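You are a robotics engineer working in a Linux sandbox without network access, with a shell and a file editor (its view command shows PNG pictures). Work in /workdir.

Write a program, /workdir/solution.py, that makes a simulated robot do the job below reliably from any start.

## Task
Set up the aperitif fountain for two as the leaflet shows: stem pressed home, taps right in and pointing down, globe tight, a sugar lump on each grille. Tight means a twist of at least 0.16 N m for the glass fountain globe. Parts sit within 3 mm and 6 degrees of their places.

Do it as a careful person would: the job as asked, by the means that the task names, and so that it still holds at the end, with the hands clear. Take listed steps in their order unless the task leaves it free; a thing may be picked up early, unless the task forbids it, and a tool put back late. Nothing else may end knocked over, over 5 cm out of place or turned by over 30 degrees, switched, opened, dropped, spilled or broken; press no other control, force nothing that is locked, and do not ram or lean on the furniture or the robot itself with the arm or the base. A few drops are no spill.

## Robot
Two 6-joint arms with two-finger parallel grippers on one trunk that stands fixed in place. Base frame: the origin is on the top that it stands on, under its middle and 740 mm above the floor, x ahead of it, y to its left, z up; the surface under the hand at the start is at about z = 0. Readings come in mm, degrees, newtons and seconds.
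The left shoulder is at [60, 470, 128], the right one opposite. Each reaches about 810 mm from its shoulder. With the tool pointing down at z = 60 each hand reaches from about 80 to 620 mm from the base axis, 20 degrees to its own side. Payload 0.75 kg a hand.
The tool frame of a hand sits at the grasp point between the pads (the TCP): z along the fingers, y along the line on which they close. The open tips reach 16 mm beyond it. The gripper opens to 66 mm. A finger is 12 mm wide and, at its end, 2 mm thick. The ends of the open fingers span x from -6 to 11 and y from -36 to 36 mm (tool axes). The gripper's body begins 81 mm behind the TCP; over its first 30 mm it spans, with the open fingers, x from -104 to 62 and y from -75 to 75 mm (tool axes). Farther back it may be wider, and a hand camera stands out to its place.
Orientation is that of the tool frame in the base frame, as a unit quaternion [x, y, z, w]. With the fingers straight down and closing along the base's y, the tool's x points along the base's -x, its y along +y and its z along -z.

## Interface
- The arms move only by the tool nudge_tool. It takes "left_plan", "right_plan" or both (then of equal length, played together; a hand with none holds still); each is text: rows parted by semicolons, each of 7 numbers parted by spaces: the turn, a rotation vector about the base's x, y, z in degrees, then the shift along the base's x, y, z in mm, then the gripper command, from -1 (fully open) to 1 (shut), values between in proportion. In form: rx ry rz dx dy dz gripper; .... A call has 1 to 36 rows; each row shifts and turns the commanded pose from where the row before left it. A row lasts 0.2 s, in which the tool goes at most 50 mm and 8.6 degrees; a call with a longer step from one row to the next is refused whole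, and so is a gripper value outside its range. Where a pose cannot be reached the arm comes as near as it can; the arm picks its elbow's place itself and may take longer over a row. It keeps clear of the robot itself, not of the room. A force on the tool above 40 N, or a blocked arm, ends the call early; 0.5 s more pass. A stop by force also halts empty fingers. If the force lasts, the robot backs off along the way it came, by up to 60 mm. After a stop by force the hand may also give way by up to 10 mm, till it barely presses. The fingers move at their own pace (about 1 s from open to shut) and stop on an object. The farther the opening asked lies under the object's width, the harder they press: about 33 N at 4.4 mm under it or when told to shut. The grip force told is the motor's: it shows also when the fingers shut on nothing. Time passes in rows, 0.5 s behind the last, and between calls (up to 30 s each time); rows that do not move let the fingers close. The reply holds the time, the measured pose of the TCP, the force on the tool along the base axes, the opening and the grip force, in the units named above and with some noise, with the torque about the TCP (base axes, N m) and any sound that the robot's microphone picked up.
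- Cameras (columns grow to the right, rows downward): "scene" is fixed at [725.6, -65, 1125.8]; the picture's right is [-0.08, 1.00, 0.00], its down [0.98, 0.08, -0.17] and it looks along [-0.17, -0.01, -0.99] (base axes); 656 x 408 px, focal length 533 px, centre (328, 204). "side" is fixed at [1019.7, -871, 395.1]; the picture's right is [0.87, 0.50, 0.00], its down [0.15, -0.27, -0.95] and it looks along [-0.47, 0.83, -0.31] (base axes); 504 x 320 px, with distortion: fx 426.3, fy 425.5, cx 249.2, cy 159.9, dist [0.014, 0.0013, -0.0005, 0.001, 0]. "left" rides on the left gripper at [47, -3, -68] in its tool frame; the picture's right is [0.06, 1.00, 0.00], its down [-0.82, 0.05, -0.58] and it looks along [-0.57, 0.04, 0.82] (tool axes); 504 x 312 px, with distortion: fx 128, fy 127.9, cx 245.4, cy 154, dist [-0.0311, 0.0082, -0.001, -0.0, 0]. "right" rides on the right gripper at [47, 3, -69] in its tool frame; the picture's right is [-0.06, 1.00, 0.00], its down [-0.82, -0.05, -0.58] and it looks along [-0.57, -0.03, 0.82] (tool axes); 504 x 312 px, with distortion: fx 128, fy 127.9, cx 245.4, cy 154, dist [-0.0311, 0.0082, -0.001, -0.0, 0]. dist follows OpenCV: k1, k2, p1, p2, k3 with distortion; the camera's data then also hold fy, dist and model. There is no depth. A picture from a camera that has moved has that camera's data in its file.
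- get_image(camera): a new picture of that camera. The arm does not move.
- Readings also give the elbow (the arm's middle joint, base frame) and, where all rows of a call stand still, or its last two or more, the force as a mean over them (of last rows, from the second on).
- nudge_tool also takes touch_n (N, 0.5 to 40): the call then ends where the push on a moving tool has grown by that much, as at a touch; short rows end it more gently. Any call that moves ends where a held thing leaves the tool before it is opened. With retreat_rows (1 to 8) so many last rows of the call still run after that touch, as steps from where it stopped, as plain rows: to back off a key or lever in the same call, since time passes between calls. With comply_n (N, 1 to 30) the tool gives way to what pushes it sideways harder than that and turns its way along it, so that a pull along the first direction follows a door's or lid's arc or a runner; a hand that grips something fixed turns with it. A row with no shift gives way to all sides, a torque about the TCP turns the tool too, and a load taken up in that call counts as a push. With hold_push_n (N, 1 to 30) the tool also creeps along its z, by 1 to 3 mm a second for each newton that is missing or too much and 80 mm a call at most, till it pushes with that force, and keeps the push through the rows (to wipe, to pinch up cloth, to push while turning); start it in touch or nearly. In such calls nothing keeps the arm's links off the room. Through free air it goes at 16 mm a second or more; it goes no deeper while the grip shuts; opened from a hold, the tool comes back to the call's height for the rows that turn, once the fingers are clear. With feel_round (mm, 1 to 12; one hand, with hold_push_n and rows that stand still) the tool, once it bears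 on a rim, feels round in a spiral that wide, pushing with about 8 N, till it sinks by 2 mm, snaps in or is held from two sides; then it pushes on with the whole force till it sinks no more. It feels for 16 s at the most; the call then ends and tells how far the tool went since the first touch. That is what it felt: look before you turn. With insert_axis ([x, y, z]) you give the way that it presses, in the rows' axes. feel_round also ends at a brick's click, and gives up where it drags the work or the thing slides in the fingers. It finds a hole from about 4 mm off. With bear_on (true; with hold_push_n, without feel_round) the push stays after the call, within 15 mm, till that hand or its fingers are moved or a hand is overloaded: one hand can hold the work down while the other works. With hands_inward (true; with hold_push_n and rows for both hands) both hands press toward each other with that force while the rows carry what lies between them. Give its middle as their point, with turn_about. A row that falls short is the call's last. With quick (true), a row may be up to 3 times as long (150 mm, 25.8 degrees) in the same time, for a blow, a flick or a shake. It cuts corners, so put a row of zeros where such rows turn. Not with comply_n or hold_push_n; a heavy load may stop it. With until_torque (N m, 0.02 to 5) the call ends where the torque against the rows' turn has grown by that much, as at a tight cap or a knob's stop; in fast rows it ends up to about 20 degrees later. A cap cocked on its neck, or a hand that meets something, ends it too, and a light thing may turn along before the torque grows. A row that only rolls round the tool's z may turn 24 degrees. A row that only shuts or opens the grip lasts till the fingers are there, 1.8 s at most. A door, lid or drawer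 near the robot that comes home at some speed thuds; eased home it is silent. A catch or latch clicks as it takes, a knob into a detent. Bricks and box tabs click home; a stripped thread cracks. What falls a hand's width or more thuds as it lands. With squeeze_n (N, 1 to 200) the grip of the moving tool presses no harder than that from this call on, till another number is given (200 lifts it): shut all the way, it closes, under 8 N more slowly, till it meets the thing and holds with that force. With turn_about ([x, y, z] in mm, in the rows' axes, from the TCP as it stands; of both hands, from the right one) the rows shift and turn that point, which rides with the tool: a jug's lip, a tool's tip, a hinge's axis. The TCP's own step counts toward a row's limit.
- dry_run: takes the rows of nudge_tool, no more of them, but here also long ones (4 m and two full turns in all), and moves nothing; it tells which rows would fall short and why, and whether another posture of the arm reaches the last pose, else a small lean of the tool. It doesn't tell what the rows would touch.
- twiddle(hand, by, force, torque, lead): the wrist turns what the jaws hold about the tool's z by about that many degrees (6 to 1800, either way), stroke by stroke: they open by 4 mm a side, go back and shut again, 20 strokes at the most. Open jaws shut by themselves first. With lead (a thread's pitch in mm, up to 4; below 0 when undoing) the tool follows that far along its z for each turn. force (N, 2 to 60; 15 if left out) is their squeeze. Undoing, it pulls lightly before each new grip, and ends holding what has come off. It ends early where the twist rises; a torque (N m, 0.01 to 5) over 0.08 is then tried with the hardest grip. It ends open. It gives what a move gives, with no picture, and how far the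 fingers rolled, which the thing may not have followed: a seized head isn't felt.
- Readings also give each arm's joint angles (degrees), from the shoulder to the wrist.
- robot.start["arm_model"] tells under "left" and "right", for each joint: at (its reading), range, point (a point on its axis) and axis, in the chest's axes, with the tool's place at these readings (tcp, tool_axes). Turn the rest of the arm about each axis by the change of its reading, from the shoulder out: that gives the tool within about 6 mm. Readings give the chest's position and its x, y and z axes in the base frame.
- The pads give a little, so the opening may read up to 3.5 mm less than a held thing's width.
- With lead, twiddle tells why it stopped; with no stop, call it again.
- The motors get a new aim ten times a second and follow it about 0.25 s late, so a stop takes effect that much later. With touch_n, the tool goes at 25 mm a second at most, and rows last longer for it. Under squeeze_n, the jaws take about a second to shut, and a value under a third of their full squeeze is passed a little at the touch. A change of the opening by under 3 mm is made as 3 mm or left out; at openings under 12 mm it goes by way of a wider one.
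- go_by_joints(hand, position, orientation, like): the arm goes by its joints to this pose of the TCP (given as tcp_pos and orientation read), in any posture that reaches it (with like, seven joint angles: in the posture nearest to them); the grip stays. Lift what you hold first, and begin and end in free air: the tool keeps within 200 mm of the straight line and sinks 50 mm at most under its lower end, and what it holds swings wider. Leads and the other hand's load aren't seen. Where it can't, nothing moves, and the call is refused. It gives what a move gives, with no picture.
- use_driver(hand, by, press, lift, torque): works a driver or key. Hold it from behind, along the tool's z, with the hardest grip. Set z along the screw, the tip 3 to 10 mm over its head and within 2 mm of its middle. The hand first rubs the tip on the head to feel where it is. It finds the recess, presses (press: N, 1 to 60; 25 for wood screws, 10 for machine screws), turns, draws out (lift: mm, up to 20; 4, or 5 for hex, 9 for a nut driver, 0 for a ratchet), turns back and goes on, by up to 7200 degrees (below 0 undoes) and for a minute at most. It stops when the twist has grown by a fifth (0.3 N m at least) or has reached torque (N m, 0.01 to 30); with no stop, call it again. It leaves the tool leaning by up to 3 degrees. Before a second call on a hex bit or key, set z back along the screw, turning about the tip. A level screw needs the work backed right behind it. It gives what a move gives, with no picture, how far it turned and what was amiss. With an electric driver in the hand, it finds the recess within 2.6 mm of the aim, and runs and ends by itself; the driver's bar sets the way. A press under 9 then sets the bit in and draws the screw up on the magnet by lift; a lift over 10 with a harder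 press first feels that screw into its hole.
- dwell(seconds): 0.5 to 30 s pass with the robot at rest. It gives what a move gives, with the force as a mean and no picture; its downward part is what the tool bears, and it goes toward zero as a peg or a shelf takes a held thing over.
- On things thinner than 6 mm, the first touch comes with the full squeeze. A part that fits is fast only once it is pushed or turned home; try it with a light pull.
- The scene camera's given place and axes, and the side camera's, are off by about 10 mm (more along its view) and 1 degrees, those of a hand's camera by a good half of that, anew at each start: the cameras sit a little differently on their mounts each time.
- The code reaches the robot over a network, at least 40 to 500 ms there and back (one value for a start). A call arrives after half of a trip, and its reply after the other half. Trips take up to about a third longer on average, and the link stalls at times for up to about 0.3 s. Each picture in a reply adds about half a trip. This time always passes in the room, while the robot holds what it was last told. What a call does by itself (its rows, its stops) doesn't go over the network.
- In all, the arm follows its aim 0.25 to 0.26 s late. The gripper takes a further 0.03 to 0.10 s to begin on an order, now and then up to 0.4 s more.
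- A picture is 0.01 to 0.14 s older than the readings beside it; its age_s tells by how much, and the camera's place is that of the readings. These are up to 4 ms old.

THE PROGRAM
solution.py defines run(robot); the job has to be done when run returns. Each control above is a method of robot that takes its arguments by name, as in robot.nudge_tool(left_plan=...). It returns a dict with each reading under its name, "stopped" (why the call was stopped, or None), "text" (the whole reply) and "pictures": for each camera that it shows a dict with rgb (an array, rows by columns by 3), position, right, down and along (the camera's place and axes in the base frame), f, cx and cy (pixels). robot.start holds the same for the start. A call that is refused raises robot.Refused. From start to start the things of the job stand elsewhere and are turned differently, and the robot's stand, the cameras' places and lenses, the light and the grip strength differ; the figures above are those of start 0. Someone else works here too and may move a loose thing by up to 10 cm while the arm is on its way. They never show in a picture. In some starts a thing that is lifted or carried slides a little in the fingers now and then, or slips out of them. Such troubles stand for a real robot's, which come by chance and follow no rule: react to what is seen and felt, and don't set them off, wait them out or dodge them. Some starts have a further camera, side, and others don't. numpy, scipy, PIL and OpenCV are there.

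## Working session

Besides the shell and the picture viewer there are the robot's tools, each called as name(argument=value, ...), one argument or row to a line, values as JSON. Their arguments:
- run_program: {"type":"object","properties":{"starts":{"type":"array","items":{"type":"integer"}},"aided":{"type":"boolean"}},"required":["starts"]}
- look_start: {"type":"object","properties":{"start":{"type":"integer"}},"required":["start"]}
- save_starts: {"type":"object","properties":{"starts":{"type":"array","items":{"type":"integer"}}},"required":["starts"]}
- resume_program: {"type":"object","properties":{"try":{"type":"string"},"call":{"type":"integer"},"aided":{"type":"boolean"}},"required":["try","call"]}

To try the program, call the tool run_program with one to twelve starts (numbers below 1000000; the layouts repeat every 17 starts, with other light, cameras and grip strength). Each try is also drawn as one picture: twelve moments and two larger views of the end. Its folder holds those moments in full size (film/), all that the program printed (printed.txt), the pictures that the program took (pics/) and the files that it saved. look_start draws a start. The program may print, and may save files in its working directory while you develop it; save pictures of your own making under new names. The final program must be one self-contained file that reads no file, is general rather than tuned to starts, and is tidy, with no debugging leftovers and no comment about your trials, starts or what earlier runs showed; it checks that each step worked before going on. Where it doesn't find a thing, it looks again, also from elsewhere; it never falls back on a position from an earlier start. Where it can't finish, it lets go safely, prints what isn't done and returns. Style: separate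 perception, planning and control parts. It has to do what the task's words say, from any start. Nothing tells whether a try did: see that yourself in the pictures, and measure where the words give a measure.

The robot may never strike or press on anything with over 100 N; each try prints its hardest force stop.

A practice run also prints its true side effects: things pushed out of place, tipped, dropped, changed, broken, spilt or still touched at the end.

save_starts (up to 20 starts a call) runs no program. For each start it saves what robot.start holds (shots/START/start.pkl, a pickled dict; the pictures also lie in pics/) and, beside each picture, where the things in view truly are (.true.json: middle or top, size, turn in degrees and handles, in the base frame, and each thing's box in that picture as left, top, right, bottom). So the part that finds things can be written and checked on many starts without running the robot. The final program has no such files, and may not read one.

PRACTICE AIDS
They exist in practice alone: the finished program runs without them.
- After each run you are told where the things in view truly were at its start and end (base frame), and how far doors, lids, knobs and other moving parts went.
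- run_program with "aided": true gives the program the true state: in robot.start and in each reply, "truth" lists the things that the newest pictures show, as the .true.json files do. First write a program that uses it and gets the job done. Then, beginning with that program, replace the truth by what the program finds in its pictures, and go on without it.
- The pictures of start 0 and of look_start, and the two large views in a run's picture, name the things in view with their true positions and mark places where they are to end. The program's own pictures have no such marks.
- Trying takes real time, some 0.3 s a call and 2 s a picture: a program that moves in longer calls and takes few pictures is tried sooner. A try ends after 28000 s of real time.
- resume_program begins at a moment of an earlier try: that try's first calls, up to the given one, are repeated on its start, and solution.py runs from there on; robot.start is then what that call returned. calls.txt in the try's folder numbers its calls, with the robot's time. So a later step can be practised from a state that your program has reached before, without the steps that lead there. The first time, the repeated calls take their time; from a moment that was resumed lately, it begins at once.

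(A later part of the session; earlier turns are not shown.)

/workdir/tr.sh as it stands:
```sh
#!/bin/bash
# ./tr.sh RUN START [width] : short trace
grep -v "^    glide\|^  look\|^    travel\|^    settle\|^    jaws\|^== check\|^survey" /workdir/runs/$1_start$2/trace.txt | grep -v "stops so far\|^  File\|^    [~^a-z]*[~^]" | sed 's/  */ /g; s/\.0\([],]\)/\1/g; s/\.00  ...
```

```bash
cd /workdir && cat src/10_grasp.py
```

```text
PAD_X = 2.0         # the middle of the pads along the tool's x
HOVER = 19.0        # how far before the mouth of its seat a carried part first stops
BACK_OFF = 38.0     # how far behind a grip the open hand begins and ends


def opening_for(width, taking=True):
    return min(width + (15 if taking else 8), Tool.OPEN)


@dataclasses.dataclass
class Grips:
    """Ways to take a thing, one in each row of the arrays, in the thing's axes."""
    poses: np.ndarray   # of the TCP
    widths: np.ndarray
    middles: np.ndarray
    rolls: np.ndarray   # the axis of the round piece that is held, else zero
    costs: np.ndarray

    def __getitem__(self, rows):
        return Grips(*(column[rows] for column in vars(self).values()))


@functools.cache
def grips(kind):
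    """All grips in which the gripper touches a thing only with its pads."""
    turns = (turn(Z, [0, 180])[:, None] @ turn(Y, np.arange(0, 360, 10))).reshape(-1, 4, 4)
    found = []
    for pinch, depth in itertools.product(kind.pinches, (3, 8, 13) if kind is KEY else (3, 7, 11)):
        poses = frame(pinch.middle, pinch.axis, Z if abs(pinch.axis[2]) < 0.7 else X) @ turn(X, 90) @ turns @ shift([-PAD_X, 0, -depth])
        for gap, back, needed in ((pinch.width + 3.5, 0, 0), *((opening_for(pinch.width), back, 1.5) for back in (0, 10, 22))):
            balls = gripper_balls(gap)
            room = kind.shape.clearance(apply(poses @ shift(-back * Z), balls[:, :3])) - balls[:, 3]
            poses = poses[np.all(room > needed + (balls[:, 4] > 2) * 3, 1)]
        found.extend((pose, pinch.width, pinch.middle, pinch.roll, pinch.cost + (depth - 3) ** 2 / 130) for pose in poses)
    return Grips(*(np.array(column) for column in zip(*found)))


def stop_costs(space, tools, width, way, taking, least_slack, limit):
    """The cost of taking or leaving a thing at each of some tool poses; way is the thing's shift from or to there."""
    opening, costs = opening_for(width, taking), np.full(tools.shape[:-2], np.inf)
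    balls = gripper_balls(opening)
    chosen = (tools[..., 2, :3] @ balls[:, :3].T + tools[..., 2, 3:] - balls[:, 3] - balls[:, 4]).min(-1) > least_slack
    joints = space.postures(np.stack([tools[chosen], tools[chosen] @ shift(-BACK_OFF * Z), shift(way) @ tools[chosen]]))
    strain, slack = np.max(space.strain(joints) * [[1], [0.7], [0.7]], 0), np.full(chosen.sum(), 7.0)
    there, behind, under_way = joints
    for postures, gap in ((there, opening), ((2 * there + behind) / 3, opening), (behind, opening), (under_way, width)):
        hopeful = (strain < np.broadcast_to(limit, costs.shape)[chosen]) & (slack > least_slack)
        slack = np.where(hopeful, slack, -np.inf)
        slack[hopeful] = np.minimum(slack[hopeful], space.slack(postures[hopeful], gap, most=7))
    costs[chosen] = np.where(slack > least_slack, strain + np.square((7 - slack) / 6) + 0.6 * np.maximum(-slack, 0), np.inf)
    return costs


def grip_costs(space, kind, choices, poses, way, taking, limit):
    """The costs of a stop for each grip, each pose of the thing, and each of its alike axes; a limit goes for each grip."""
    tools = poses[:, None] @ kind.alike @ choices.poses[:, None, None]
    costs, limit = np.full(tools.shape[:-2], np.inf), np.broadcast_to(limit, len(tools))
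    for width in np.unique(choices.widths):
        rows = (choices.widths == width) & (limit > 0)
        costs[rows] = stop_costs(space, tools[rows], width, way, taking, -3.5 if taking else 0, limit[rows, None, None])
    return costs


def blindness(kind, in_tool):
    """A cost for holding a thing so that the hand's camera does not look toward its tip."""
    return np.clip((angle_between(apply(in_tool, FITS[kind].tip) - EYE, GAZE) - 36) / 10, 0, 1.5)


@dataclasses.dataclass
class Transfer:
    """How one hand takes a thing to a goal. The thing's axes are first changed to alike ones."""
    cost: float
    side: str = None
    alike: np.ndarray = None
    grip: np.ndarray = None     # the TCP in the thing's axes
    middle: np.ndarray = None   # the point between the pads, in the tool's axes
    roll: np.ndarray = None     # the axis about which the thing can roll between the pads, in its own axes
    width: float = None
    opening: float = None       # of the fingers before they shut
    goal: np.ndarray = None
    lift: np.ndarray = None     # the thing's first shift
    detour: bool = False        # whether the goal is only a stop on the way to a seat


def plan_transfer(space, kind, pose, goal, way, lift, limit, loose):
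    """The best way for one arm to take a thing, loose or in a seat, from its pose to a goal, which it nears from way."""
    choices = grips(kind)
    costs = choices.costs + blindness(kind, inverse(choices.poses))
    taking = grip_costs(space, kind, choices, pose[None], lift, loose, limit - costs)[:, 0]
    costs = costs + taking.min(1)
    leaving = grip_costs(space, kind, choices, goal[None], way, False, np.where(costs < limit, min(limit, 99) - costs, 0))[:, 0]
    costs = costs + leaving.min(1)
    row = costs.argmin()
    if not costs[row] < limit:
        return Transfer(limit)
    grip, turned = choices[row], kind.alike[leaving[row].argmin()]
    return Transfer(costs[row], space.side, kind.alike[taking[row].argmin()] @ inverse(turned), turned @ grip.poses,
                    apply(inverse(grip.poses), grip.middles), apply(turned, grip.rolls), grip.widths,
                    opening_for(grip.widths, loose), goal, lift)


def plan_either(room, part, goal, way, lift=45 * Z, limit=np.inf, loose=True):
    """The best transfer of a part to a goal, by either hand."""
    best = Transfer(limit)
    for side in SIDES:
        plan = plan_transfer(Space(room, side, [part], alone=True), part.kind, part.pose(), goal, way, lift, best.cost, loose)
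        best = plan if plan.side else best
    return best


def approach(seat):
    return seat.way() * (FITS[seat.kind].depth + HOVER)


def plan_leaving(room, side, part, goals, way):
    """The best of some goals for a part as it lies in a hand: the cost, the goal, and the part's alike axes for it."""
    kind, space = part.kind, Space(room, side, alone=True)
    costs = stop_costs(space, goals[:, None] @ kind.alike @ inverse(part.local), space.tool.gap + 1, way, False, -1, 99)
    if len(goals) > 1:
        costs += angle_between((goals[:, None] @ kind.alike)[..., 2, :3], part.pose()[2, :3]) / 40
    goal, alike = np.unravel_index(costs.argmin(), costs.shape)
    return costs.min(), goals[goal], inverse(kind.alike[alike])


def free_spots(room, part):
    """Spots on the table or a board with room for a part, spread over what the arms reach."""
    grid = GRID[::3, ::3]
    grid = grid + Z * room.ground(grid)[..., None]
    free = (grid[..., 0] > 200) & (grid[..., 0] < room.front - 60)
    free &= cv2.morphologyEx(grid[..., 2], cv2.MORPH_GRADIENT, disc(1)) == 0
    for shape, pose in room.clutter + [(body.shape, body.pose()) for body in room.bodies if body is not part and body.known]:
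        for height in (7, 35):
            free[free] = shape.clearance(apply(inverse(pose), grid[free] + height * Z)) > 6
    roomy = 3 * CELL * cv2.distanceTransform(free.astype(np.uint8), cv2.DIST_L2, 5) - part.shape.radius
    merit = np.minimum(roomy, 40) + 3 * np.minimum(roomy, 8)
    spots = []
    for x, y, side in [(*wish, side) for wish in ((450, 330), (370, 130), (340, 30), (520, 200), (340, 250)) for side in (1, -1)]:
        spots.append(grid.reshape(-1, 3)[(merit - norm(grid - [x, side * y, 0]) / 5).argmax()])
        merit[norm(grid - spots[-1]) < 45] = -np.inf
    return np.array(spots)


def plan_laying_down(room, side, part):
    """A pose on a free spot for a held part, firmly lying if that can be, and the part's alike axes for it."""
    spots = shift(free_spots(room, part))[:, None]
    for ups in (part.kind.rests, part.kind.ups, [part.pose()[2, :3]]):
        goals = (spots @ lying_poses(part.kind, 20, ups)).reshape(-1, 4, 4)
        cost, goal, alike = plan_leaving(room, side, part, goals, 25 * Z)
        if cost < 12:
            return goal, alike
    return None, None


def plan_detour(room, part, seat, limit):
    """A transfer that lays a part down elsewhere or otherwise, so that a hand can then take it to a seat.

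    Where one such stop will not do, any stop that changes how the part lies serves as a beginning.
    """
    kind, choices, spaces = part.kind, grips(part.kind), [Space(room, side, [part], alone=True) for side in SIDES]

    def ends(pose, way, taking):
        return [choices.costs + grip_costs(space, kind, choices, pose[None], way, taking, 8).min((1, 2)) for space in spaces]

    def leg(known_ends, rests, way, taking):
        best = np.full(len(rests), np.inf)
        for space, costs in zip(spaces, known_ends):
            rows = np.flatnonzero(costs < 8)
            rows = np.random.default_rng(0).permutation(rows)[:500]
            more = grip_costs(space, kind, choices[rows], rests, way, taking, 8).min(2, initial=np.inf)
            best = np.minimum(best, (costs[rows, None] + more).min(0, initial=np.inf))
        return best

    first, last = ends(part.pose(), 45 * Z, True), ends(seat.pose(), approach(seat), False)
    spots, best = sorted(free_spots(room, part), key=lambda spot: norm(spot - part.middle())), (limit, None)
    for count, (ups, spot) in enumerate(itertools.product((kind.rests, [part.pose()[2, :3]]), spots)):
        rests = shift(spot) @ lying_poses(kind, 36, ups)
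        costs = leg(first, rests, 25 * Z, False)
        hopeful = costs < best[0]
        costs[hopeful] += np.minimum(leg(last, rests[hopeful], 45 * Z, True), 30 + 10 * (ups is not kind.rests))
        best = min(best, (costs.min(), rests[costs.argmin()]), key=lambda stop: stop[0])
        if best[1] is not None and best[0] < 3 + count / 2:
            break
    if best[1] is None:
        return Transfer(limit)
    return dataclasses.replace(plan_either(room, part, best[1], 25 * Z), cost=best[0], detour=True)


def plan_pairing(room, parts, seats):
    """Pairs parts with seats so that all can get there, if need be by a detour; gives the easiest pair and its transfer."""
    plans = {(part, seat): plan_either(room, part, seat.pose(), approach(seat)) for part in parts for seat in seats}
    hard = {pair for pair, plan in plans.items() if plan.cost > 6}

    def cost(pair):
        return 6 if pair in hard else min(plans[pair].cost + 2 * plans[pair].detour, 60)

    while True:
        pairs = min((list(zip(order, seats)) for order in itertools.permutations(parts, len(seats))), key=lambda pairs: sum(map(cost, pairs)))
        unsettled = [pair for pair in pairs if pair in hard]
        if not unsettled:
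            return *min(pairs, key=cost), plans[min(pairs, key=cost)]
        hard.remove(unsettled[0])
        detour = plan_detour(room, *unsettled[0], plans[unsettled[0]].cost - 2)
        plans[unsettled[0]] = detour if detour.side else plans[unsettled[0]]


def awkwardness(room, poses):
    """How hard it is for the arms to work at the two ends of the plinth, for each of some poses of it."""
    bearings = np.arange(-110, 111, 20)
    slants = turn(Z, bearings)[:, None] @ turn(Y, [200, 212, 226]) @ HALF_TURN[:, None, None]
    tools = (HALF_TURN @ shift([RING_X, 0, 135]))[:, None, None, None] @ slants
    past_the_stem = np.square(np.maximum(np.abs(bearings) - 90, 0) / 20)[:, None]
    ends = []
    for side in SIDES:
        space = Space(room, side, [body for body in room.bodies if body.kind is not LEAFLET], alone=True)
        joints = space.postures(poses[:, None, None, None, None] @ tools)
        strain = space.strain(joints) + past_the_stem
        chosen = strain <= np.minimum(np.partition(strain.min(2), 2, axis=2)[:, :, None, 2:3], 6)
        strain[chosen] += np.square(np.maximum(7 - space.slack(joints[chosen], 30, most=7), 0) / 4)
        ends.append(np.minimum(np.where(chosen, strain, np.inf).min((2, 3)), 6).mean(2))
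    left, right = ends
    return np.minimum((left + right[:, ::-1]).min(1), np.minimum(left, right).sum(1) + 3.5)


def plan_plinth(room, plinth):
    """A transfer that slides the plinth, as little as will do, to where the arms work well on it; None if it may stay."""
    steps = np.array(list(itertools.product(range(-120, 21, 20), range(-80, 81, 20), [0], [0], [0], range(-90, 91, 15))), float)
    outline = np.column_stack([rounded(250, 120, (45, 29)), np.full(28, 4)])
    rim = np.vstack([along(a, b, 8) for a, b in zip(outline, np.roll(outline, 1, 0))])
    obstacles = Space(room, "left", [plinth], alone=True).obstacles

    def clearance(step):
        points = apply(nudged(plinth.pose(), step), np.vstack([rim, rim + 14 * Z]))
        return min(shape.clearance(apply(inverse(pose), points)).min() for shape, pose in obstacles)

    wanted = min(clearance(np.zeros(6)) - 1, 10)
    steps = np.array([step for step in steps if all(clearance(share * step) > wanted for share in np.linspace(1, 0, 7)[:-1])])
    goals = nudged(plinth.pose(), steps)
    costs = awkwardness(room, goals) + 0.6 * steps.any(1) + norm(steps) / 120
    least, best = costs[~steps.any(1)][0], None
    for i in np.argsort(costs)[:200]:
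        if costs[i] < least:
            plan = plan_either(room, plinth, goals[i], 0 * Z, 0 * Z, min(2 * (least - costs[i]), 7))
            least, best = (costs[i] + plan.cost / 2, plan) if plan.side else (least, best)
    return best


def plan_stroke(space, pose, choices, way, costs=0):
    """The longest turn, clockwise about the z of a pose, that one of some grips on the globe allows; it comes from way.

    Gives that grip as it is at the beginning, and the angle.
    """
    step, count = 6, 60
    turned = turn(Z, -step * np.arange(count)) @ choices[:, None]
    joints = space.postures(pose @ turned)
    good = space.strain(joints) < 1.3
    good[good] = space.slack(joints[good], Tool.OPEN) > 5
    onward = good & np.roll(good, -1, 1) & (np.abs(np.roll(joints, -1, 1) - joints).max(2) < 3 * step)
    runs = np.cumprod([np.roll(onward, -i, 1) for i in range(20)], 0)
    strains = np.minimum(space.strain(joints), 9)
    merit = sum(run * (1 - 0.4 * np.roll(strains, -i, 1)) for i, run in enumerate(runs))
    merit -= 8 * np.reshape(costs, (-1, 1)) + stop_costs(space, pose @ turned, grips(GLOBE).widths[0], way, True, 0, 9)
    row, first = np.unravel_index(merit.argmax(), merit.shape)
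    return turned[row, first], step * runs[:, row, first].sum() * np.isfinite(merit.max())
```

```bash
cd /workdir && cat zz.py; ONE=460 python3 zz.py key 30 036.104:484 036.104:486 036.104:496 036.104:498 036.104:511 036.104:513 036.104:546 036.104:548
```

```text
# python3 zz.py KIND half run:n ... : zoom on the body of that kind nearest to the view axis, after the look
exec(open('/workdir/dev.py').read()); load_common()
tiles=[]; kind=BY_WORD.get(sys.argv[1],PLINTH); H=float(sys.argv[2])
for a in sys.argv[3:]:
    run,n=a.split(':'); run=run if '_' in run else run.replace('.','_start'); room,P,T=snap(run,int(n)); room.see(P); P.pose=room.cameras[P.camera].pose()
    g=next((x for x in room.of_kind(kind) if x.parent in room.tools.values()),None) or min(room.of_kind(kind),key=lambda b:norm(b.middle()-place(P.pose))*(1+angle_between(b.middle()-place(P.pose),P.pose[:3,2])/60))
    uv=P.project(g.middle()); half=P.focal[0]*H/norm(g.middle()-place(P.pose))
    marks=[(Edges(P,b.shape,b.pose(),room.blockers(P.camera,b)).pixels,(0,0,255) if b is g else (0,200,0)) for b in room.bodies if b.known and b.kind is not LEAFLET]
    marks+=[(Edges(P,sh,po).pixels,(255,255,0)) for t in room.tools.values() for sh,po in t.fingers()]
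    if os.environ.get('ONE'): tiles.append(zoom(P,uv,half,int(os.environ['ONE']),marks,label='%s %s %s'%(a,P.camera,g.match and round(g.match,2)))); continue
    if os.environ.get('GREEN'):
        Q=copy.copy(P); Q.rgb=np.clip(P.greenery.image*1.6+50,0,255); tiles+=[zoom(P,uv,half,340,label='%s %s %s'%(a,P.camera,g.match and round(g.match,2))),zoom(Q,uv,half,340,marks[:0]+[m for m in marks if m[1][2]==255 and m[1][0]==0])]; continue
    tiles+=[zoom(P,uv,half,340,label='%s %s %s'%(a,P.camera,g.match and round(g.match,2))),zoom(P,uv,half,340,marks)]
sheet(tiles,min(len(tiles),1400//tiles[0].shape[0]))
```

View /workdir/v/a.jpg

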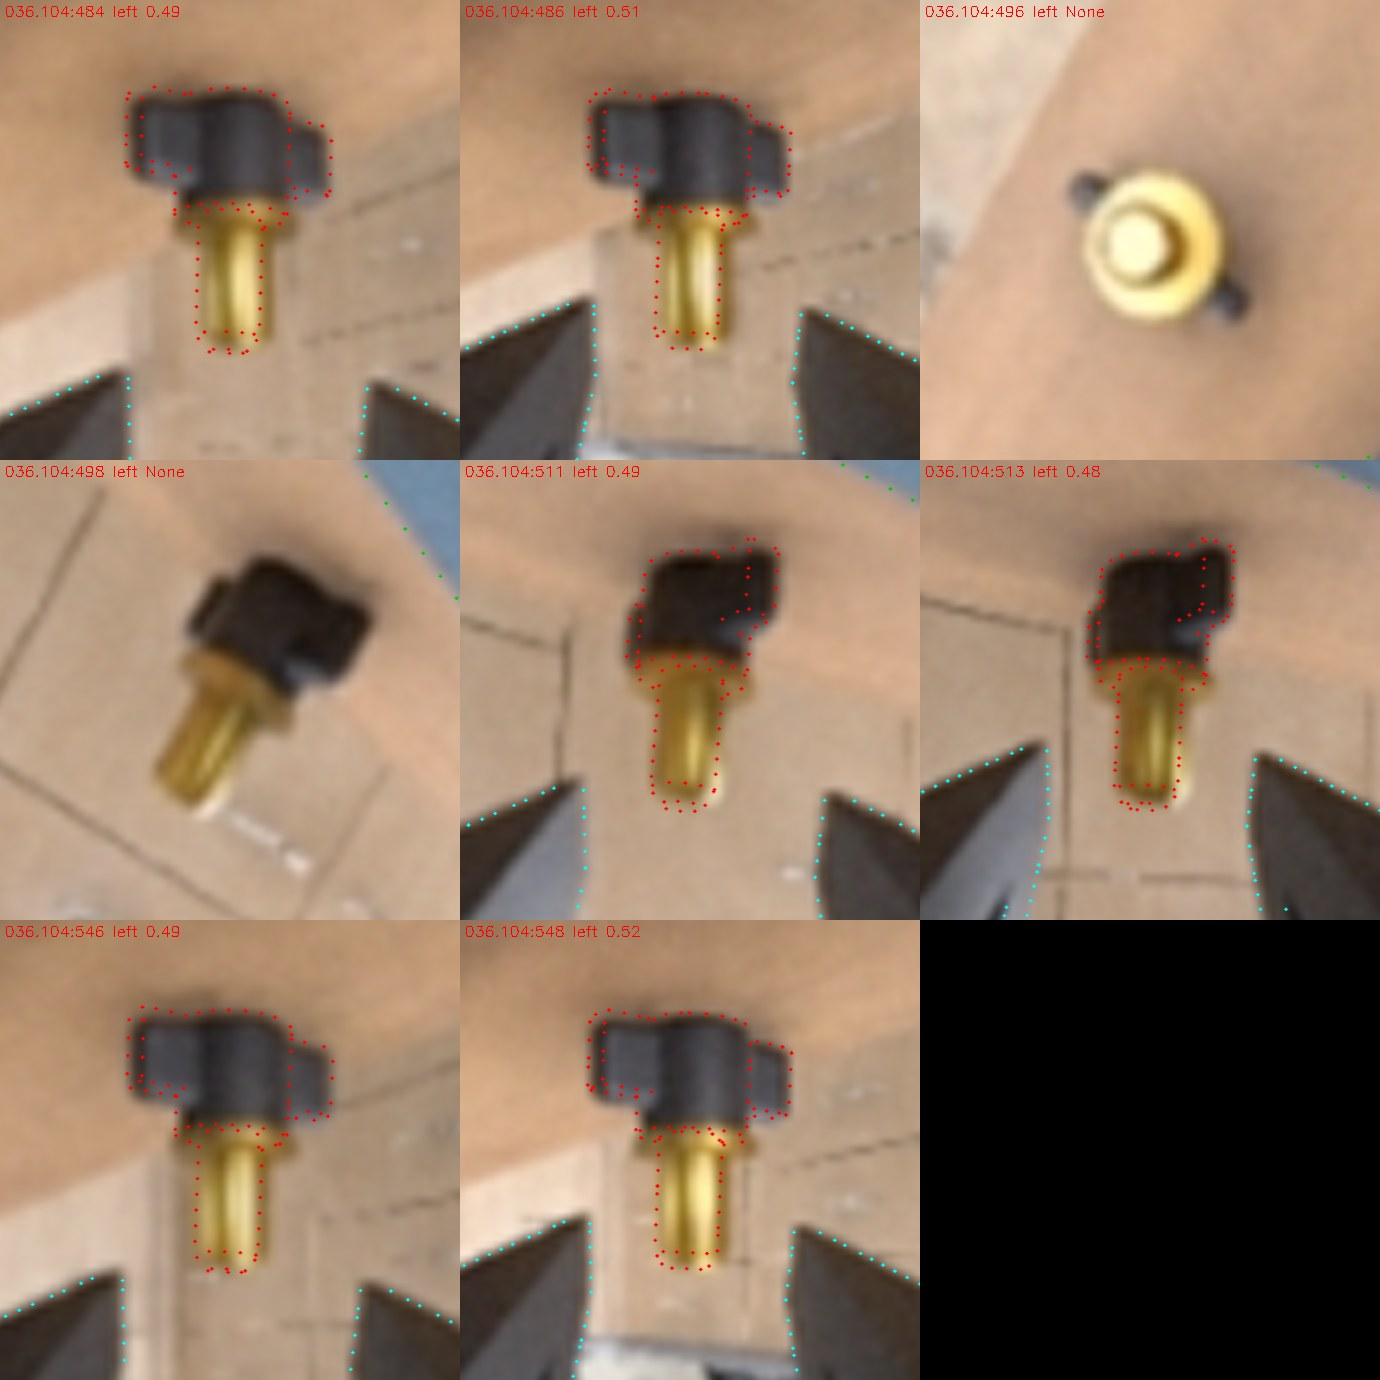

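```bash
cd /workdir && grep -n -A4 "def key_shape" src_ctx13/04_parts2.py; cat src/03_shape.py
```

```text
62:def key_shape():
63-    shape = Shape(1.0).box(27.4, 4.6, 21, 29.5)
64-    return shape.turned([(0, 0), (2.7, 0), (4, 2), (4, 15.5), (8, 15.5), (8, 17), (7, 17), (7, 30), (0, 30)])
65-
66-
SPOKES = unit([p for p in itertools.product((-1, 0, 1), repeat=3) if any(p)])     # directions all round


def along(a, b, step):
    """Points spread evenly between a and b, without the ends."""
    count = sample_count(norm(np.subtract(b, a)), step)
    return np.add(a, np.outer((np.arange(count) + 0.5) / count, np.subtract(b, a)))


def sample_count(length, step):
    return max(1, int(round(length / step)))


def rectangle(length, width):
    return np.array([[1, 1], [-1, 1], [-1, -1], [1, -1]]) * [length / 2, width / 2]


def circle(radius, count):
    angles = (np.arange(count) + 0.5) * 2 * np.pi / count
    return radius * np.stack([np.cos(angles), np.sin(angles), np.zeros(count)], 1)


class Shape:
    """A rigid body as sharp edges and turned surfaces (to see it) and convex solids (to touch it)."""

    FACETS = 12

    def __init__(self, step, shade=0, glassy=False, bevels=SPOKES):
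        self.step = step
        self.bevels = bevels                # normals of further planes that touch the solids, for an exacter clearance
        self.shade = shade                  # -1: darker than what lies behind it, 1: brighter
        self.glassy = glassy                # seen by its green tint alone
        self.rims = np.zeros((0, 4, 3))     # point, tangent and the normals of both faces
        self.limbs = np.zeros((0, 3, 3))    # centre, axis and (radius, normal outward, normal along)
        self.planes = np.zeros((0, self.FACETS + 2, 4))
        self.opaque = np.zeros(0, bool)
        self.corners = []

    def edge(self, a, b, normal_a, normal_b, at=np.eye(4)):
        rows = [[p, unit(np.subtract(b, a)), unit(normal_a), unit(normal_b)] for p in along(a, b, self.step)]
        return self._add_rims(np.array(rows), at)

    def solid(self, corners, at=np.eye(4), opaque=True):
        """Adds the convex hull of some corners."""
        corners = apply(at, corners)
        planes = ConvexHull(corners).equations
        planes = planes[np.unique(planes.round(3), axis=0, return_index=True)[1]]
        width = max(len(planes), self.planes.shape[1])
        self.planes = np.concatenate([self.planes[:, np.arange(width) % self.planes.shape[1]],
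                                      planes[None, np.arange(width) % len(planes)]])
        self.opaque = np.append(self.opaque, opaque)
        self.corners.append(corners)
        return self

    def prism(self, outline, low, high, at=np.eye(4)):
        """Adds an upright prism over a convex outline that runs anticlockwise."""
        ring = np.column_stack([outline, np.zeros(len(outline))])
        following = np.roll(ring, -1, 0)
        walls = unit(np.cross(following - ring, Z))
        for a, b, wall, before in zip(ring, following, walls, np.roll(walls, 1, 0)):
            self.edge(a + low * Z, b + low * Z, wall, -Z, at).edge(a + high * Z, b + high * Z, wall, Z, at)
            if angle_between(wall, before) > 40:
                self.edge(a + low * Z, a + high * Z, wall, before, at)
        return self.solid(np.vstack([ring + low * Z, ring + high * Z]), at)

    def box(self, length, width, low, high, at=np.eye(4)):
        return self.prism(rectangle(length, width), low, high, at)

    def mouth(self, outline, at):
        """Adds the rim of a hole in a face; at is the hole's middle with z out of the face."""
        ring = np.column_stack([np.asarray(outline)[:, :2], np.zeros(len(outline))])
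        for a, b in zip(ring, np.roll(ring, -1, 0)):
            self.edge(a, b, Z, Z, at)
        return self

    def turned(self, profile, at=np.eye(4), opaque=True):
        """Adds a body of revolution about z; the profile of (radius, z) runs up its outside."""
        for a, b in zip(profile, profile[1:]):
            if b[1] > a[1]:
                self.solid(np.vstack([circle(r, self.FACETS) + Z * z for r, z in (a, b)]), at, opaque)
        return self if self.glassy else self.surface(profile, at)

    def wall(self, inner, outer, low, high, opaque):
        """Adds a round wall about z, without its looks."""
        spokes = circle(1, self.FACETS) * 1.02
        for pair in zip(spokes, np.roll(spokes, 1, 0)):
            self.solid([spoke * r + Z * z for spoke in pair for r in (inner, outer) for z in (low, high)], opaque=opaque)
        return self

    def surface(self, profile, at=np.eye(4)):
        """Adds the looks alone of a body of revolution."""
        runs = np.diff(profile, axis=0)
        normals = unit(np.stack([runs[:, 1], -runs[:, 0]], 1))
        for (radius, z), a, b in zip(profile[1:], normals, normals[1:]):
            out = circle(1, max(10, sample_count(2 * np.pi * radius, self.step)))
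            faces = [out * n[0] + Z * n[1] for n in (a, b)]
            self._add_rims(np.stack([out * radius + Z * z, np.cross(Z, out), *faces], 1), at)
        for a, b, normal in zip(profile, profile[1:], normals):
            if normal[0] > 0.01:
                rows = [[apply(at, Z * z), at[:3, 2], [radius, *normal]] for radius, z in along(a, b, self.step)]
                self.limbs = np.concatenate([self.limbs, rows])
        return self

    def _add_rims(self, rows, at):
        rows = rows @ at[:3, :3].T
        rows[:, 0] += place(at)
        self.rims = np.concatenate([self.rims, rows])
        return self

    def finish(self):
        corners = np.vstack(self.corners)
        self.middle = (corners.min(0) + corners.max(0)) / 2
        self.radius = norm(corners - self.middle).max()
        self.hull = corners[ConvexHull(corners).vertices]
        bevels = [np.column_stack([self.bevels, -(solid @ self.bevels.T).max(0)]) for solid in self.corners]
        self.bounds = np.concatenate([self.planes, bevels], 1).swapaxes(0, 1).astype(np.float32)
        return self

    def clearance(self, points):
        """How far points in the shape's own axes lie outside it; never too much."""
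        flat = np.vstack([points.reshape(-1, 3).T, np.ones(points.size // 3)]).astype(np.float32)
        heights = self.bounds[0] @ flat
        for planes in self.bounds[1:]:
            np.maximum(heights, planes @ flat, heights)
        return heights.min(0).reshape(points.shape[:-1])

    def hides(self, eye, points, slack=0.35):
        """Which points, in the shape's own axes, it hides from the eye."""
        planes = self.planes[self.opaque]
        if not len(planes) or not len(points):
            return np.zeros(len(points), bool)
        start = planes[..., :3] @ eye + planes[..., 3] + slack
        rate = ((points - eye) @ planes[..., :3].reshape(-1, 3).T).reshape(-1, *start.shape)
        crossing = -start / np.where(np.abs(rate) < 1e-9, 1e-9, rate)
        enter = np.where(rate <= -1e-9, crossing, 0).max(2)
        leave = np.where(rate > -1e-9, crossing, 1).min(2)
        return (enter < leave).any(1)

    def outline(self, eye):
        """The edges seen from an eye in the shape's own axes: points, tangents, outward directions.

        The outward direction is zero for an edge that is not on a contour; blunt and glassy edges show only there.
        """
        point, tangent, face_a, face_b = np.moveaxis(self.rims, 1, 0)
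        view = unit(eye - point)
        facing = np.stack([(face_a * view).sum(1), (face_b * view).sum(1)])
        outward = np.where(facing.min(0)[:, None] < 0.05, face_a + face_b, 0)
        blunt = (1e-6 < norm(face_a - face_b)) & (norm(face_a - face_b) < 0.55)
        shown = np.where(blunt | self.glassy, facing[0] * facing[1] < 0, facing.max(0) > 0.05)
        rows = [np.stack([point, tangent, outward], 1)[shown]]
        centre, axis, (radius, across, lengthwise) = self.limbs[:, 0], self.limbs[:, 1], self.limbs[:, 2].T[..., None]
        height = ((eye - centre) * axis).sum(1, keepdims=True)
        radial = eye - centre - axis * height
        cosine = (radius - lengthwise * height / across) / np.maximum(norm(radial), 1e-6)[:, None]
        sine = np.sqrt(np.maximum(1 - cosine ** 2, 0))
        for side in (1, -1):
            out = unit(radial) * cosine + np.cross(axis, unit(radial)) * side * sine
            limb = [centre + out * radius, axis * across - out * lengthwise, out * across + axis * lengthwise]
            rows.append(np.stack(limb, 1)[np.abs(cosine[:, 0]) < 0.97])
        rows = np.concatenate(rows)
        return np.moveaxis(rows[~self.hides(eye, rows[:, 0])], 1, 0)
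```

```bash
cd /workdir && ./tr.sh 036 107 200 | awk '/choose key/{f=1} f' | head -120
```

```text
choose key left cost 0.41 width 27.40 tilt 50.74 xup -0.77
lifted 514 key [ 0.1 2.3 -1.3 -0.6 0.9 0.4] 0.61 [395, 252, 60] -7 0 est [393.91 259.04 60.17] -6.41 0.84
 measured 520 [473, 148, 203] 29 1 est [472.68 156.74 202.46] 30.06 3.01
 measured 523 [475, 147, 197] 28 1 est [474.17 156.28 196.13] 29.10 2.10
 pressed 530 left -0.27 push 0 
 pressed 541 left 5.80 push 12 
home 541 [ 0.6 -0.07 0.8 -0.25 0.14 0.42] False
 measured 544 [474, 146, 175] 29 3 est [473.05 155.42 174.27] 29.67 2.53
inside 544 [-0.06 0.08 0.63 -0.98 -0.18 -0.22]
CONFIRM 552 key True [ 0.1 0.5 0.9 0.6 -0.9 -0.1] [474, 146, 176] 29 2 plinth [412, 112, 19] 29.00
choose key right cost 1.29 width 27.40 tilt 49.54 xup 0.76
lifted 562 key [ 0. 1.1 -0.1 0.2 -0.1 0. ] 0.56 [483, -145, 66] -129 0 est [ 484.44 -136.49 65.08] 51.66 0.37
 REFIT 570 key [ 0.4 -0.3 0.6 1.8 3.2 0.1]
 measured 570 [350, 82, 203] 26 9 est [350.29 89.1 203.32] -151.14 1.52
 measured 573 [350, 81, 196] 26 7 est [350.17 88.2 195.99] -151.23 1.08
 pressed 579 left 1.76 push 3 
 measured 583 [350, 81, 198] 24 7 est [349.97 87.41 197.68] -152.65 0.75
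 pressed 588 left 3.02 push 3 
 measured 592 [349, 81, 197] 24 8 est [348.84 86.77 197.34] -152.53 2.20
 pressed 600 left 3.60 push 3 
 measured 604 [349, 82, 196] 23 9 est [348.39 88. 196.16] -153.12 1.82
 pressed 611 left 3.91 push 3 
 measured 617 [349, 81, 200] 23 8 est [349.46 86.03 200. ] -153.45 5.48
 pressed 627 left 2.49 push 3 
 measured 631 [348, 82, 198] 24 11 est [348.85 87.6 197.51] -152.92 2.05
 pressed 638 left 3.83 push 3 
 measured 642 [348, 82, 197] 24 10 est [348.94 87.76 196.31] -152.79 1.82
 pressed 647 left 3.81 push 3 
 measured 651 [349, 81, 197] 25 10 est [349.74 86.62 197.07] -152.30 1.81
 pressed 661 left -0.40 push 3 
 pressed 673 left 3.23 push 12 
home 673 [ 0.29 2.33 -1.77 -0.04 0.45 0.31] False
 measured 676 [350, 78, 175] 25 3 est [350.77 84.7 174.31] -152.36 3.93
inside 676 [ 0.19 2.49 0.7 3.59 -0.28 -1.04]
CONFIRM 684 key True [ 0.2 0.3 0.7 -0.3 0.2 -4.3] [350, 78, 176] 25 2 plinth [412, 112, 19] 29.00
CONFIRM 698 key True [ 0.4 0.9 0.6 0.8 -0.4 -3.8] [350, 78, 176] 25 2 plinth [412, 112, 19] 29.00
CONFIRM 707 key True [ 0. 0.1 0.3 0.7 -0.8 0.2] [474, 146, 176] 29 2 plinth [412, 112, 19] 29.00
REVIEW 707 stem[-0.2 -0.1 0.1 0.1 -0. -0.1] glass[ 0. 0.6 0.8 0.4 -0.8 -0.2] glass[ 0.1 -0.6 1.1 -0.3 -0.6 1.7] grille[-0.3 0.5 0.2 1.4 0.7 -2.7] grille[-0.5 -0.2 0.4 0.5 -1.2 -0.2] lump[-0. -0.3 -0.1
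 slow fit_lying 5s
 fit 712 globe True 0.61 [278, -172, 44] 52 103 est [ 278.86 -165.47 46.12] 165.68 103.11
choose globe right cost 0 width 56 tilt 90 xup 1.00
 REFIT 721 globe [ 6.9 -0.2 28.2 -0.5 45.1 -0. ]
lifted 721 globe [ 6.5 -0.3 4. 0. 45.1 0.5] 0.75 [276, -172, 59] 135 58 est [ 277.58 -165.91 60.3 ] 176.20 57.78
 pressed 728 left 6.89 push 1.50 
put down 731 [547, -431, 67] 42 55 est [ 550.49 -422.41 46.41] -100.59 54.76
 fit 735 globe True 0.75 [550, -432, 43] 46 55 est [ 551.93 -424.61 46.25] -101.77 54.81
choose globe right cost 0 width 56 tilt 90 xup 1.00
 REFIT 743 globe [ 4.1 0.7 20.5 -0.1 32.6 -0.7]
lifted 743 globe [ 4. 0.1 3.2 0.7 32.6 0.1] 0.68 [550, -416, 72] 55 25 est [ 552. -409.05 74.06] 92.09 23.89
!!!! Trouble: the right hand cannot reach that far.
 pressed 757 left 7.43 push 1.50 
put down 760 [546, -429, 72] 59 1 est [ 550.73 -423.01 53.42] -0.07 0.49
 fit 766 globe True 0.70 [549, -430, 52] 59 0 est [ 550.4 -423.41 52.97] -14.71 0.38
choose globe right cost 0.26 width 56 tilt 70.02 xup 0.94
lifted 774 globe [-0.2 -0.1 1.2 0.4 -0.3 -0. ] 0.71 [549, -430, 95] 59 0 est [ 549.36 -423.66 96.16] -119.49 0.41
 REFIT 777 globe [ 3.8 0.1 9.1 -0.1 16.2 -0.2]
!!!! Trouble: the globe has turned in the fingers.
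 pressed 786 left 7.38 push 1.50 
put down 789 [546, -432, 75] -146 0 est [ 549.5 -422.37 53.36] -0.16 0.38
 slow fit_lying 7s
 fit 795 globe False None [543, -484, 52] -147 0 est [ 549.56 -422.18 53.17] -0.17 0.55
 slow fit_lying 7s
 fit 799 globe False None [543, -484, 52] -147 0 est [ 513.65 -500.51 51.07] 64.32 114.00
 fit 805 globe True 0.71 [543, -484, 52] -147 0 est [ 546.22 -475.79 53.22] -4.23 0.47
choose globe right cost 0.26 width 56 tilt 70.01 xup 0.94
lifted 814 globe [ 0.5 -0.2 -1.4 0.4 0.2 -0. ] 0.68 [542, -485, 94] -147 0 est [ 544.94 -475.78 93.99] -154.28 0.41
 REFIT 817 globe [ 1.7 0.3 6.7 -0.3 12.3 -0.4]
!!!! Trouble: the right hand cannot reach that far.
 pressed 826 left 7.52 push 1.50 
put down 829 [547, -431, 74] 46 0 est [ 548.67 -422.55 53.6 ] -0.07 0.51
 fit 835 globe True 0.69 [547, -429, 52] 45 0 est [ 548.64 -423.01 52.87] -15.61 0.59
choose globe right cost 0.27 width 56 tilt 70.01 xup 0.94
lifted 844 globe [-0. 0.1 0.9 0.1 -0.2 -0. ] 0.68 [547, -430, 94] 46 0 est [ 547.05 -422.77 95.72] -120.41 0.06
 measured 851 [410, 113, 246] -159 0 est [410. 121.44 246.14] 28.80 0.14
 measured 856 [411, 112, 240] -159 0 est [410.93 120.45 240.35] 28.83 0.17
 pressed 857 left -0.02 push 0 
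 pressed 860 left 10.40 push 1.50 
home 860 [ 0.22 0.56 5.4 0.29 -0.13 -0.25] False
 measured 863 [411, 112, 234] -159 0 est [410.69 120.38 233.91] 28.31 0.20
inside 863 [ 0.17 0.19 5.62 0.04 -0.14 -0.6 ]
stroke 866 [0.11 0.15] gap 53.80 h 4.74 [411, 112, 234] -159 [412, 112, 19] 29.00
CONFIRM 871 globe False [ 0. -0.2 5.5 -0.1 -0.1 0. ] [411, 112, 233] -177 0 plinth [412, 112, 19] 29.00
stroke 893 [ 0.07 0.06 0.09 0.02 -0.01 0. 0.04 0.05 0.05 0.04 0.08 0.08 0.08] gap 65.90 h 5.88 [411, 112, 233] -177 [412, 112, 19] 29.00
stroke 914 [0.09 0.09 0.13 0.09 0.08 0.05 0.09 0.06 0.09 0.09 0.1 0.11 0.13] gap 55.80 h 6.05 [411, 112, 234] -170 [412, 112, 19] 29.00
stroke 935 [0.11 0.11 0.11 0.11 0.07 0.08 0.05 0.12 0.11 0.12 0.12 0.07 0.1 ] gap 54.60 h 5.55 [412, 114, 233] 81 [412, 112, 19] 29.00
stroke 956 [0.1 0.11 0.07 0.02 0.07 0.04 0.06 0.09 0.09 0.1 0.13 0.14 0.11] gap 55.80 h 5.21 [413, 112, 232] -25 [412, 112, 19] 29.00
stroke 977 [0.1 0.06 0.1 0.09 0.07 0.04 0.04 0.1 0.09 0.09 0.09 0.1 0.13] gap 55 h 4.27 [411, 111, 232] -133 [412, 113, 19] 29.00
stroke 998 [0.08 0.1 0.1 0.08 0.07 0.03 0.06 0.07 0.09 0.1 0.1 0.11 0.11] gap 55 h 3.61 [411, 114, 231] 124 [412, 113, 19] 29.00
stroke 1019 [0.11 0.07 0.13 0.11 0.08 0.03 0.07 0.06 0.08 0.08 0.07 0.13 0.12] gap 54.20 h 3.13 [413, 113, 231] 20 [412, 113, 19] 29.00
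stroke 1040 [ 0.12 0.08 0.11 0.09 0.09 -0.01 0.09 0.1 0.11 0.1 0.07 0.13 0.14] gap 53.80 h 2.78 [412, 111, 230] -93 [412, 113, 19] 29.00
stroke 1061 [0.08 0.12 0.11 0.05 0.08 0.03 0.03 0.06 0.07 0.11 0.07 0.11 0.1 ] gap 55.40 h 2.17 [410, 113, 230] 157 [412, 113, 19] 29.00
stroke 1082 [0.12 0.08 0.07 0.06 0.06 0.04 0.06 0.07 0.05 0.14 0.13 0.08 0.11] gap 54.20 h 1.68 [412, 114, 229] 59 [412, 113, 19] 29.00
stroke 1103 [0.12 0.08 0.1 0.05 0.07 0.06 0.09 0.06 0.12 0.11 0.16 0.3 0.43] gap 55 h 1.37 [413, 112, 229] -41 [412, 113, 19] 29.00
CONFIRM 1120 key True [ 0. 0.1 0.3 0.2 0.6 -2.9] [349, 80, 176] 25 2 plinth [412, 113, 19] 29.00
CONFIRM 1130 key True [-0.2 0.8 0.6 0.4 -0.1 0.1] [473, 147, 176] 29 2 plinth [412, 113, 19] 29.00
REVIEW 1130 stem[ 0.1 -0.4 0. -0. -0.1 -0.1] glass[ 0.4 0.4 0.7 0.2 -1.1 0.1] glass[ 0.3 -1. 1. 0.5 -0.9 0.5] grille[-0.3 -0.2 0.4 -0.1 0.6 -2.4] grille[-0.1 -0.4 0.3 0.8 -1.3 -0.2] lump[ 0.1 0.1 -0.1
!!!! The fountain is set up.
END [] calls 1133 real 1897 cpu 263
```

```bash
cd /workdir && ls runs/036_start107/st | awk -F_ '$1>=560 && $1<=585' | tr '\n' ' '; ONE=460 python3 zz.py key 26 036.107:562 036.107:564 036.107:569 036.107:570 036.107:572 036.107:573
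```

```text
0562_right.z 0565_right.z 0569_right.z 0570_left.z 0572_right.z 0573_left.z 0582_right.z 0583_left.z 
```

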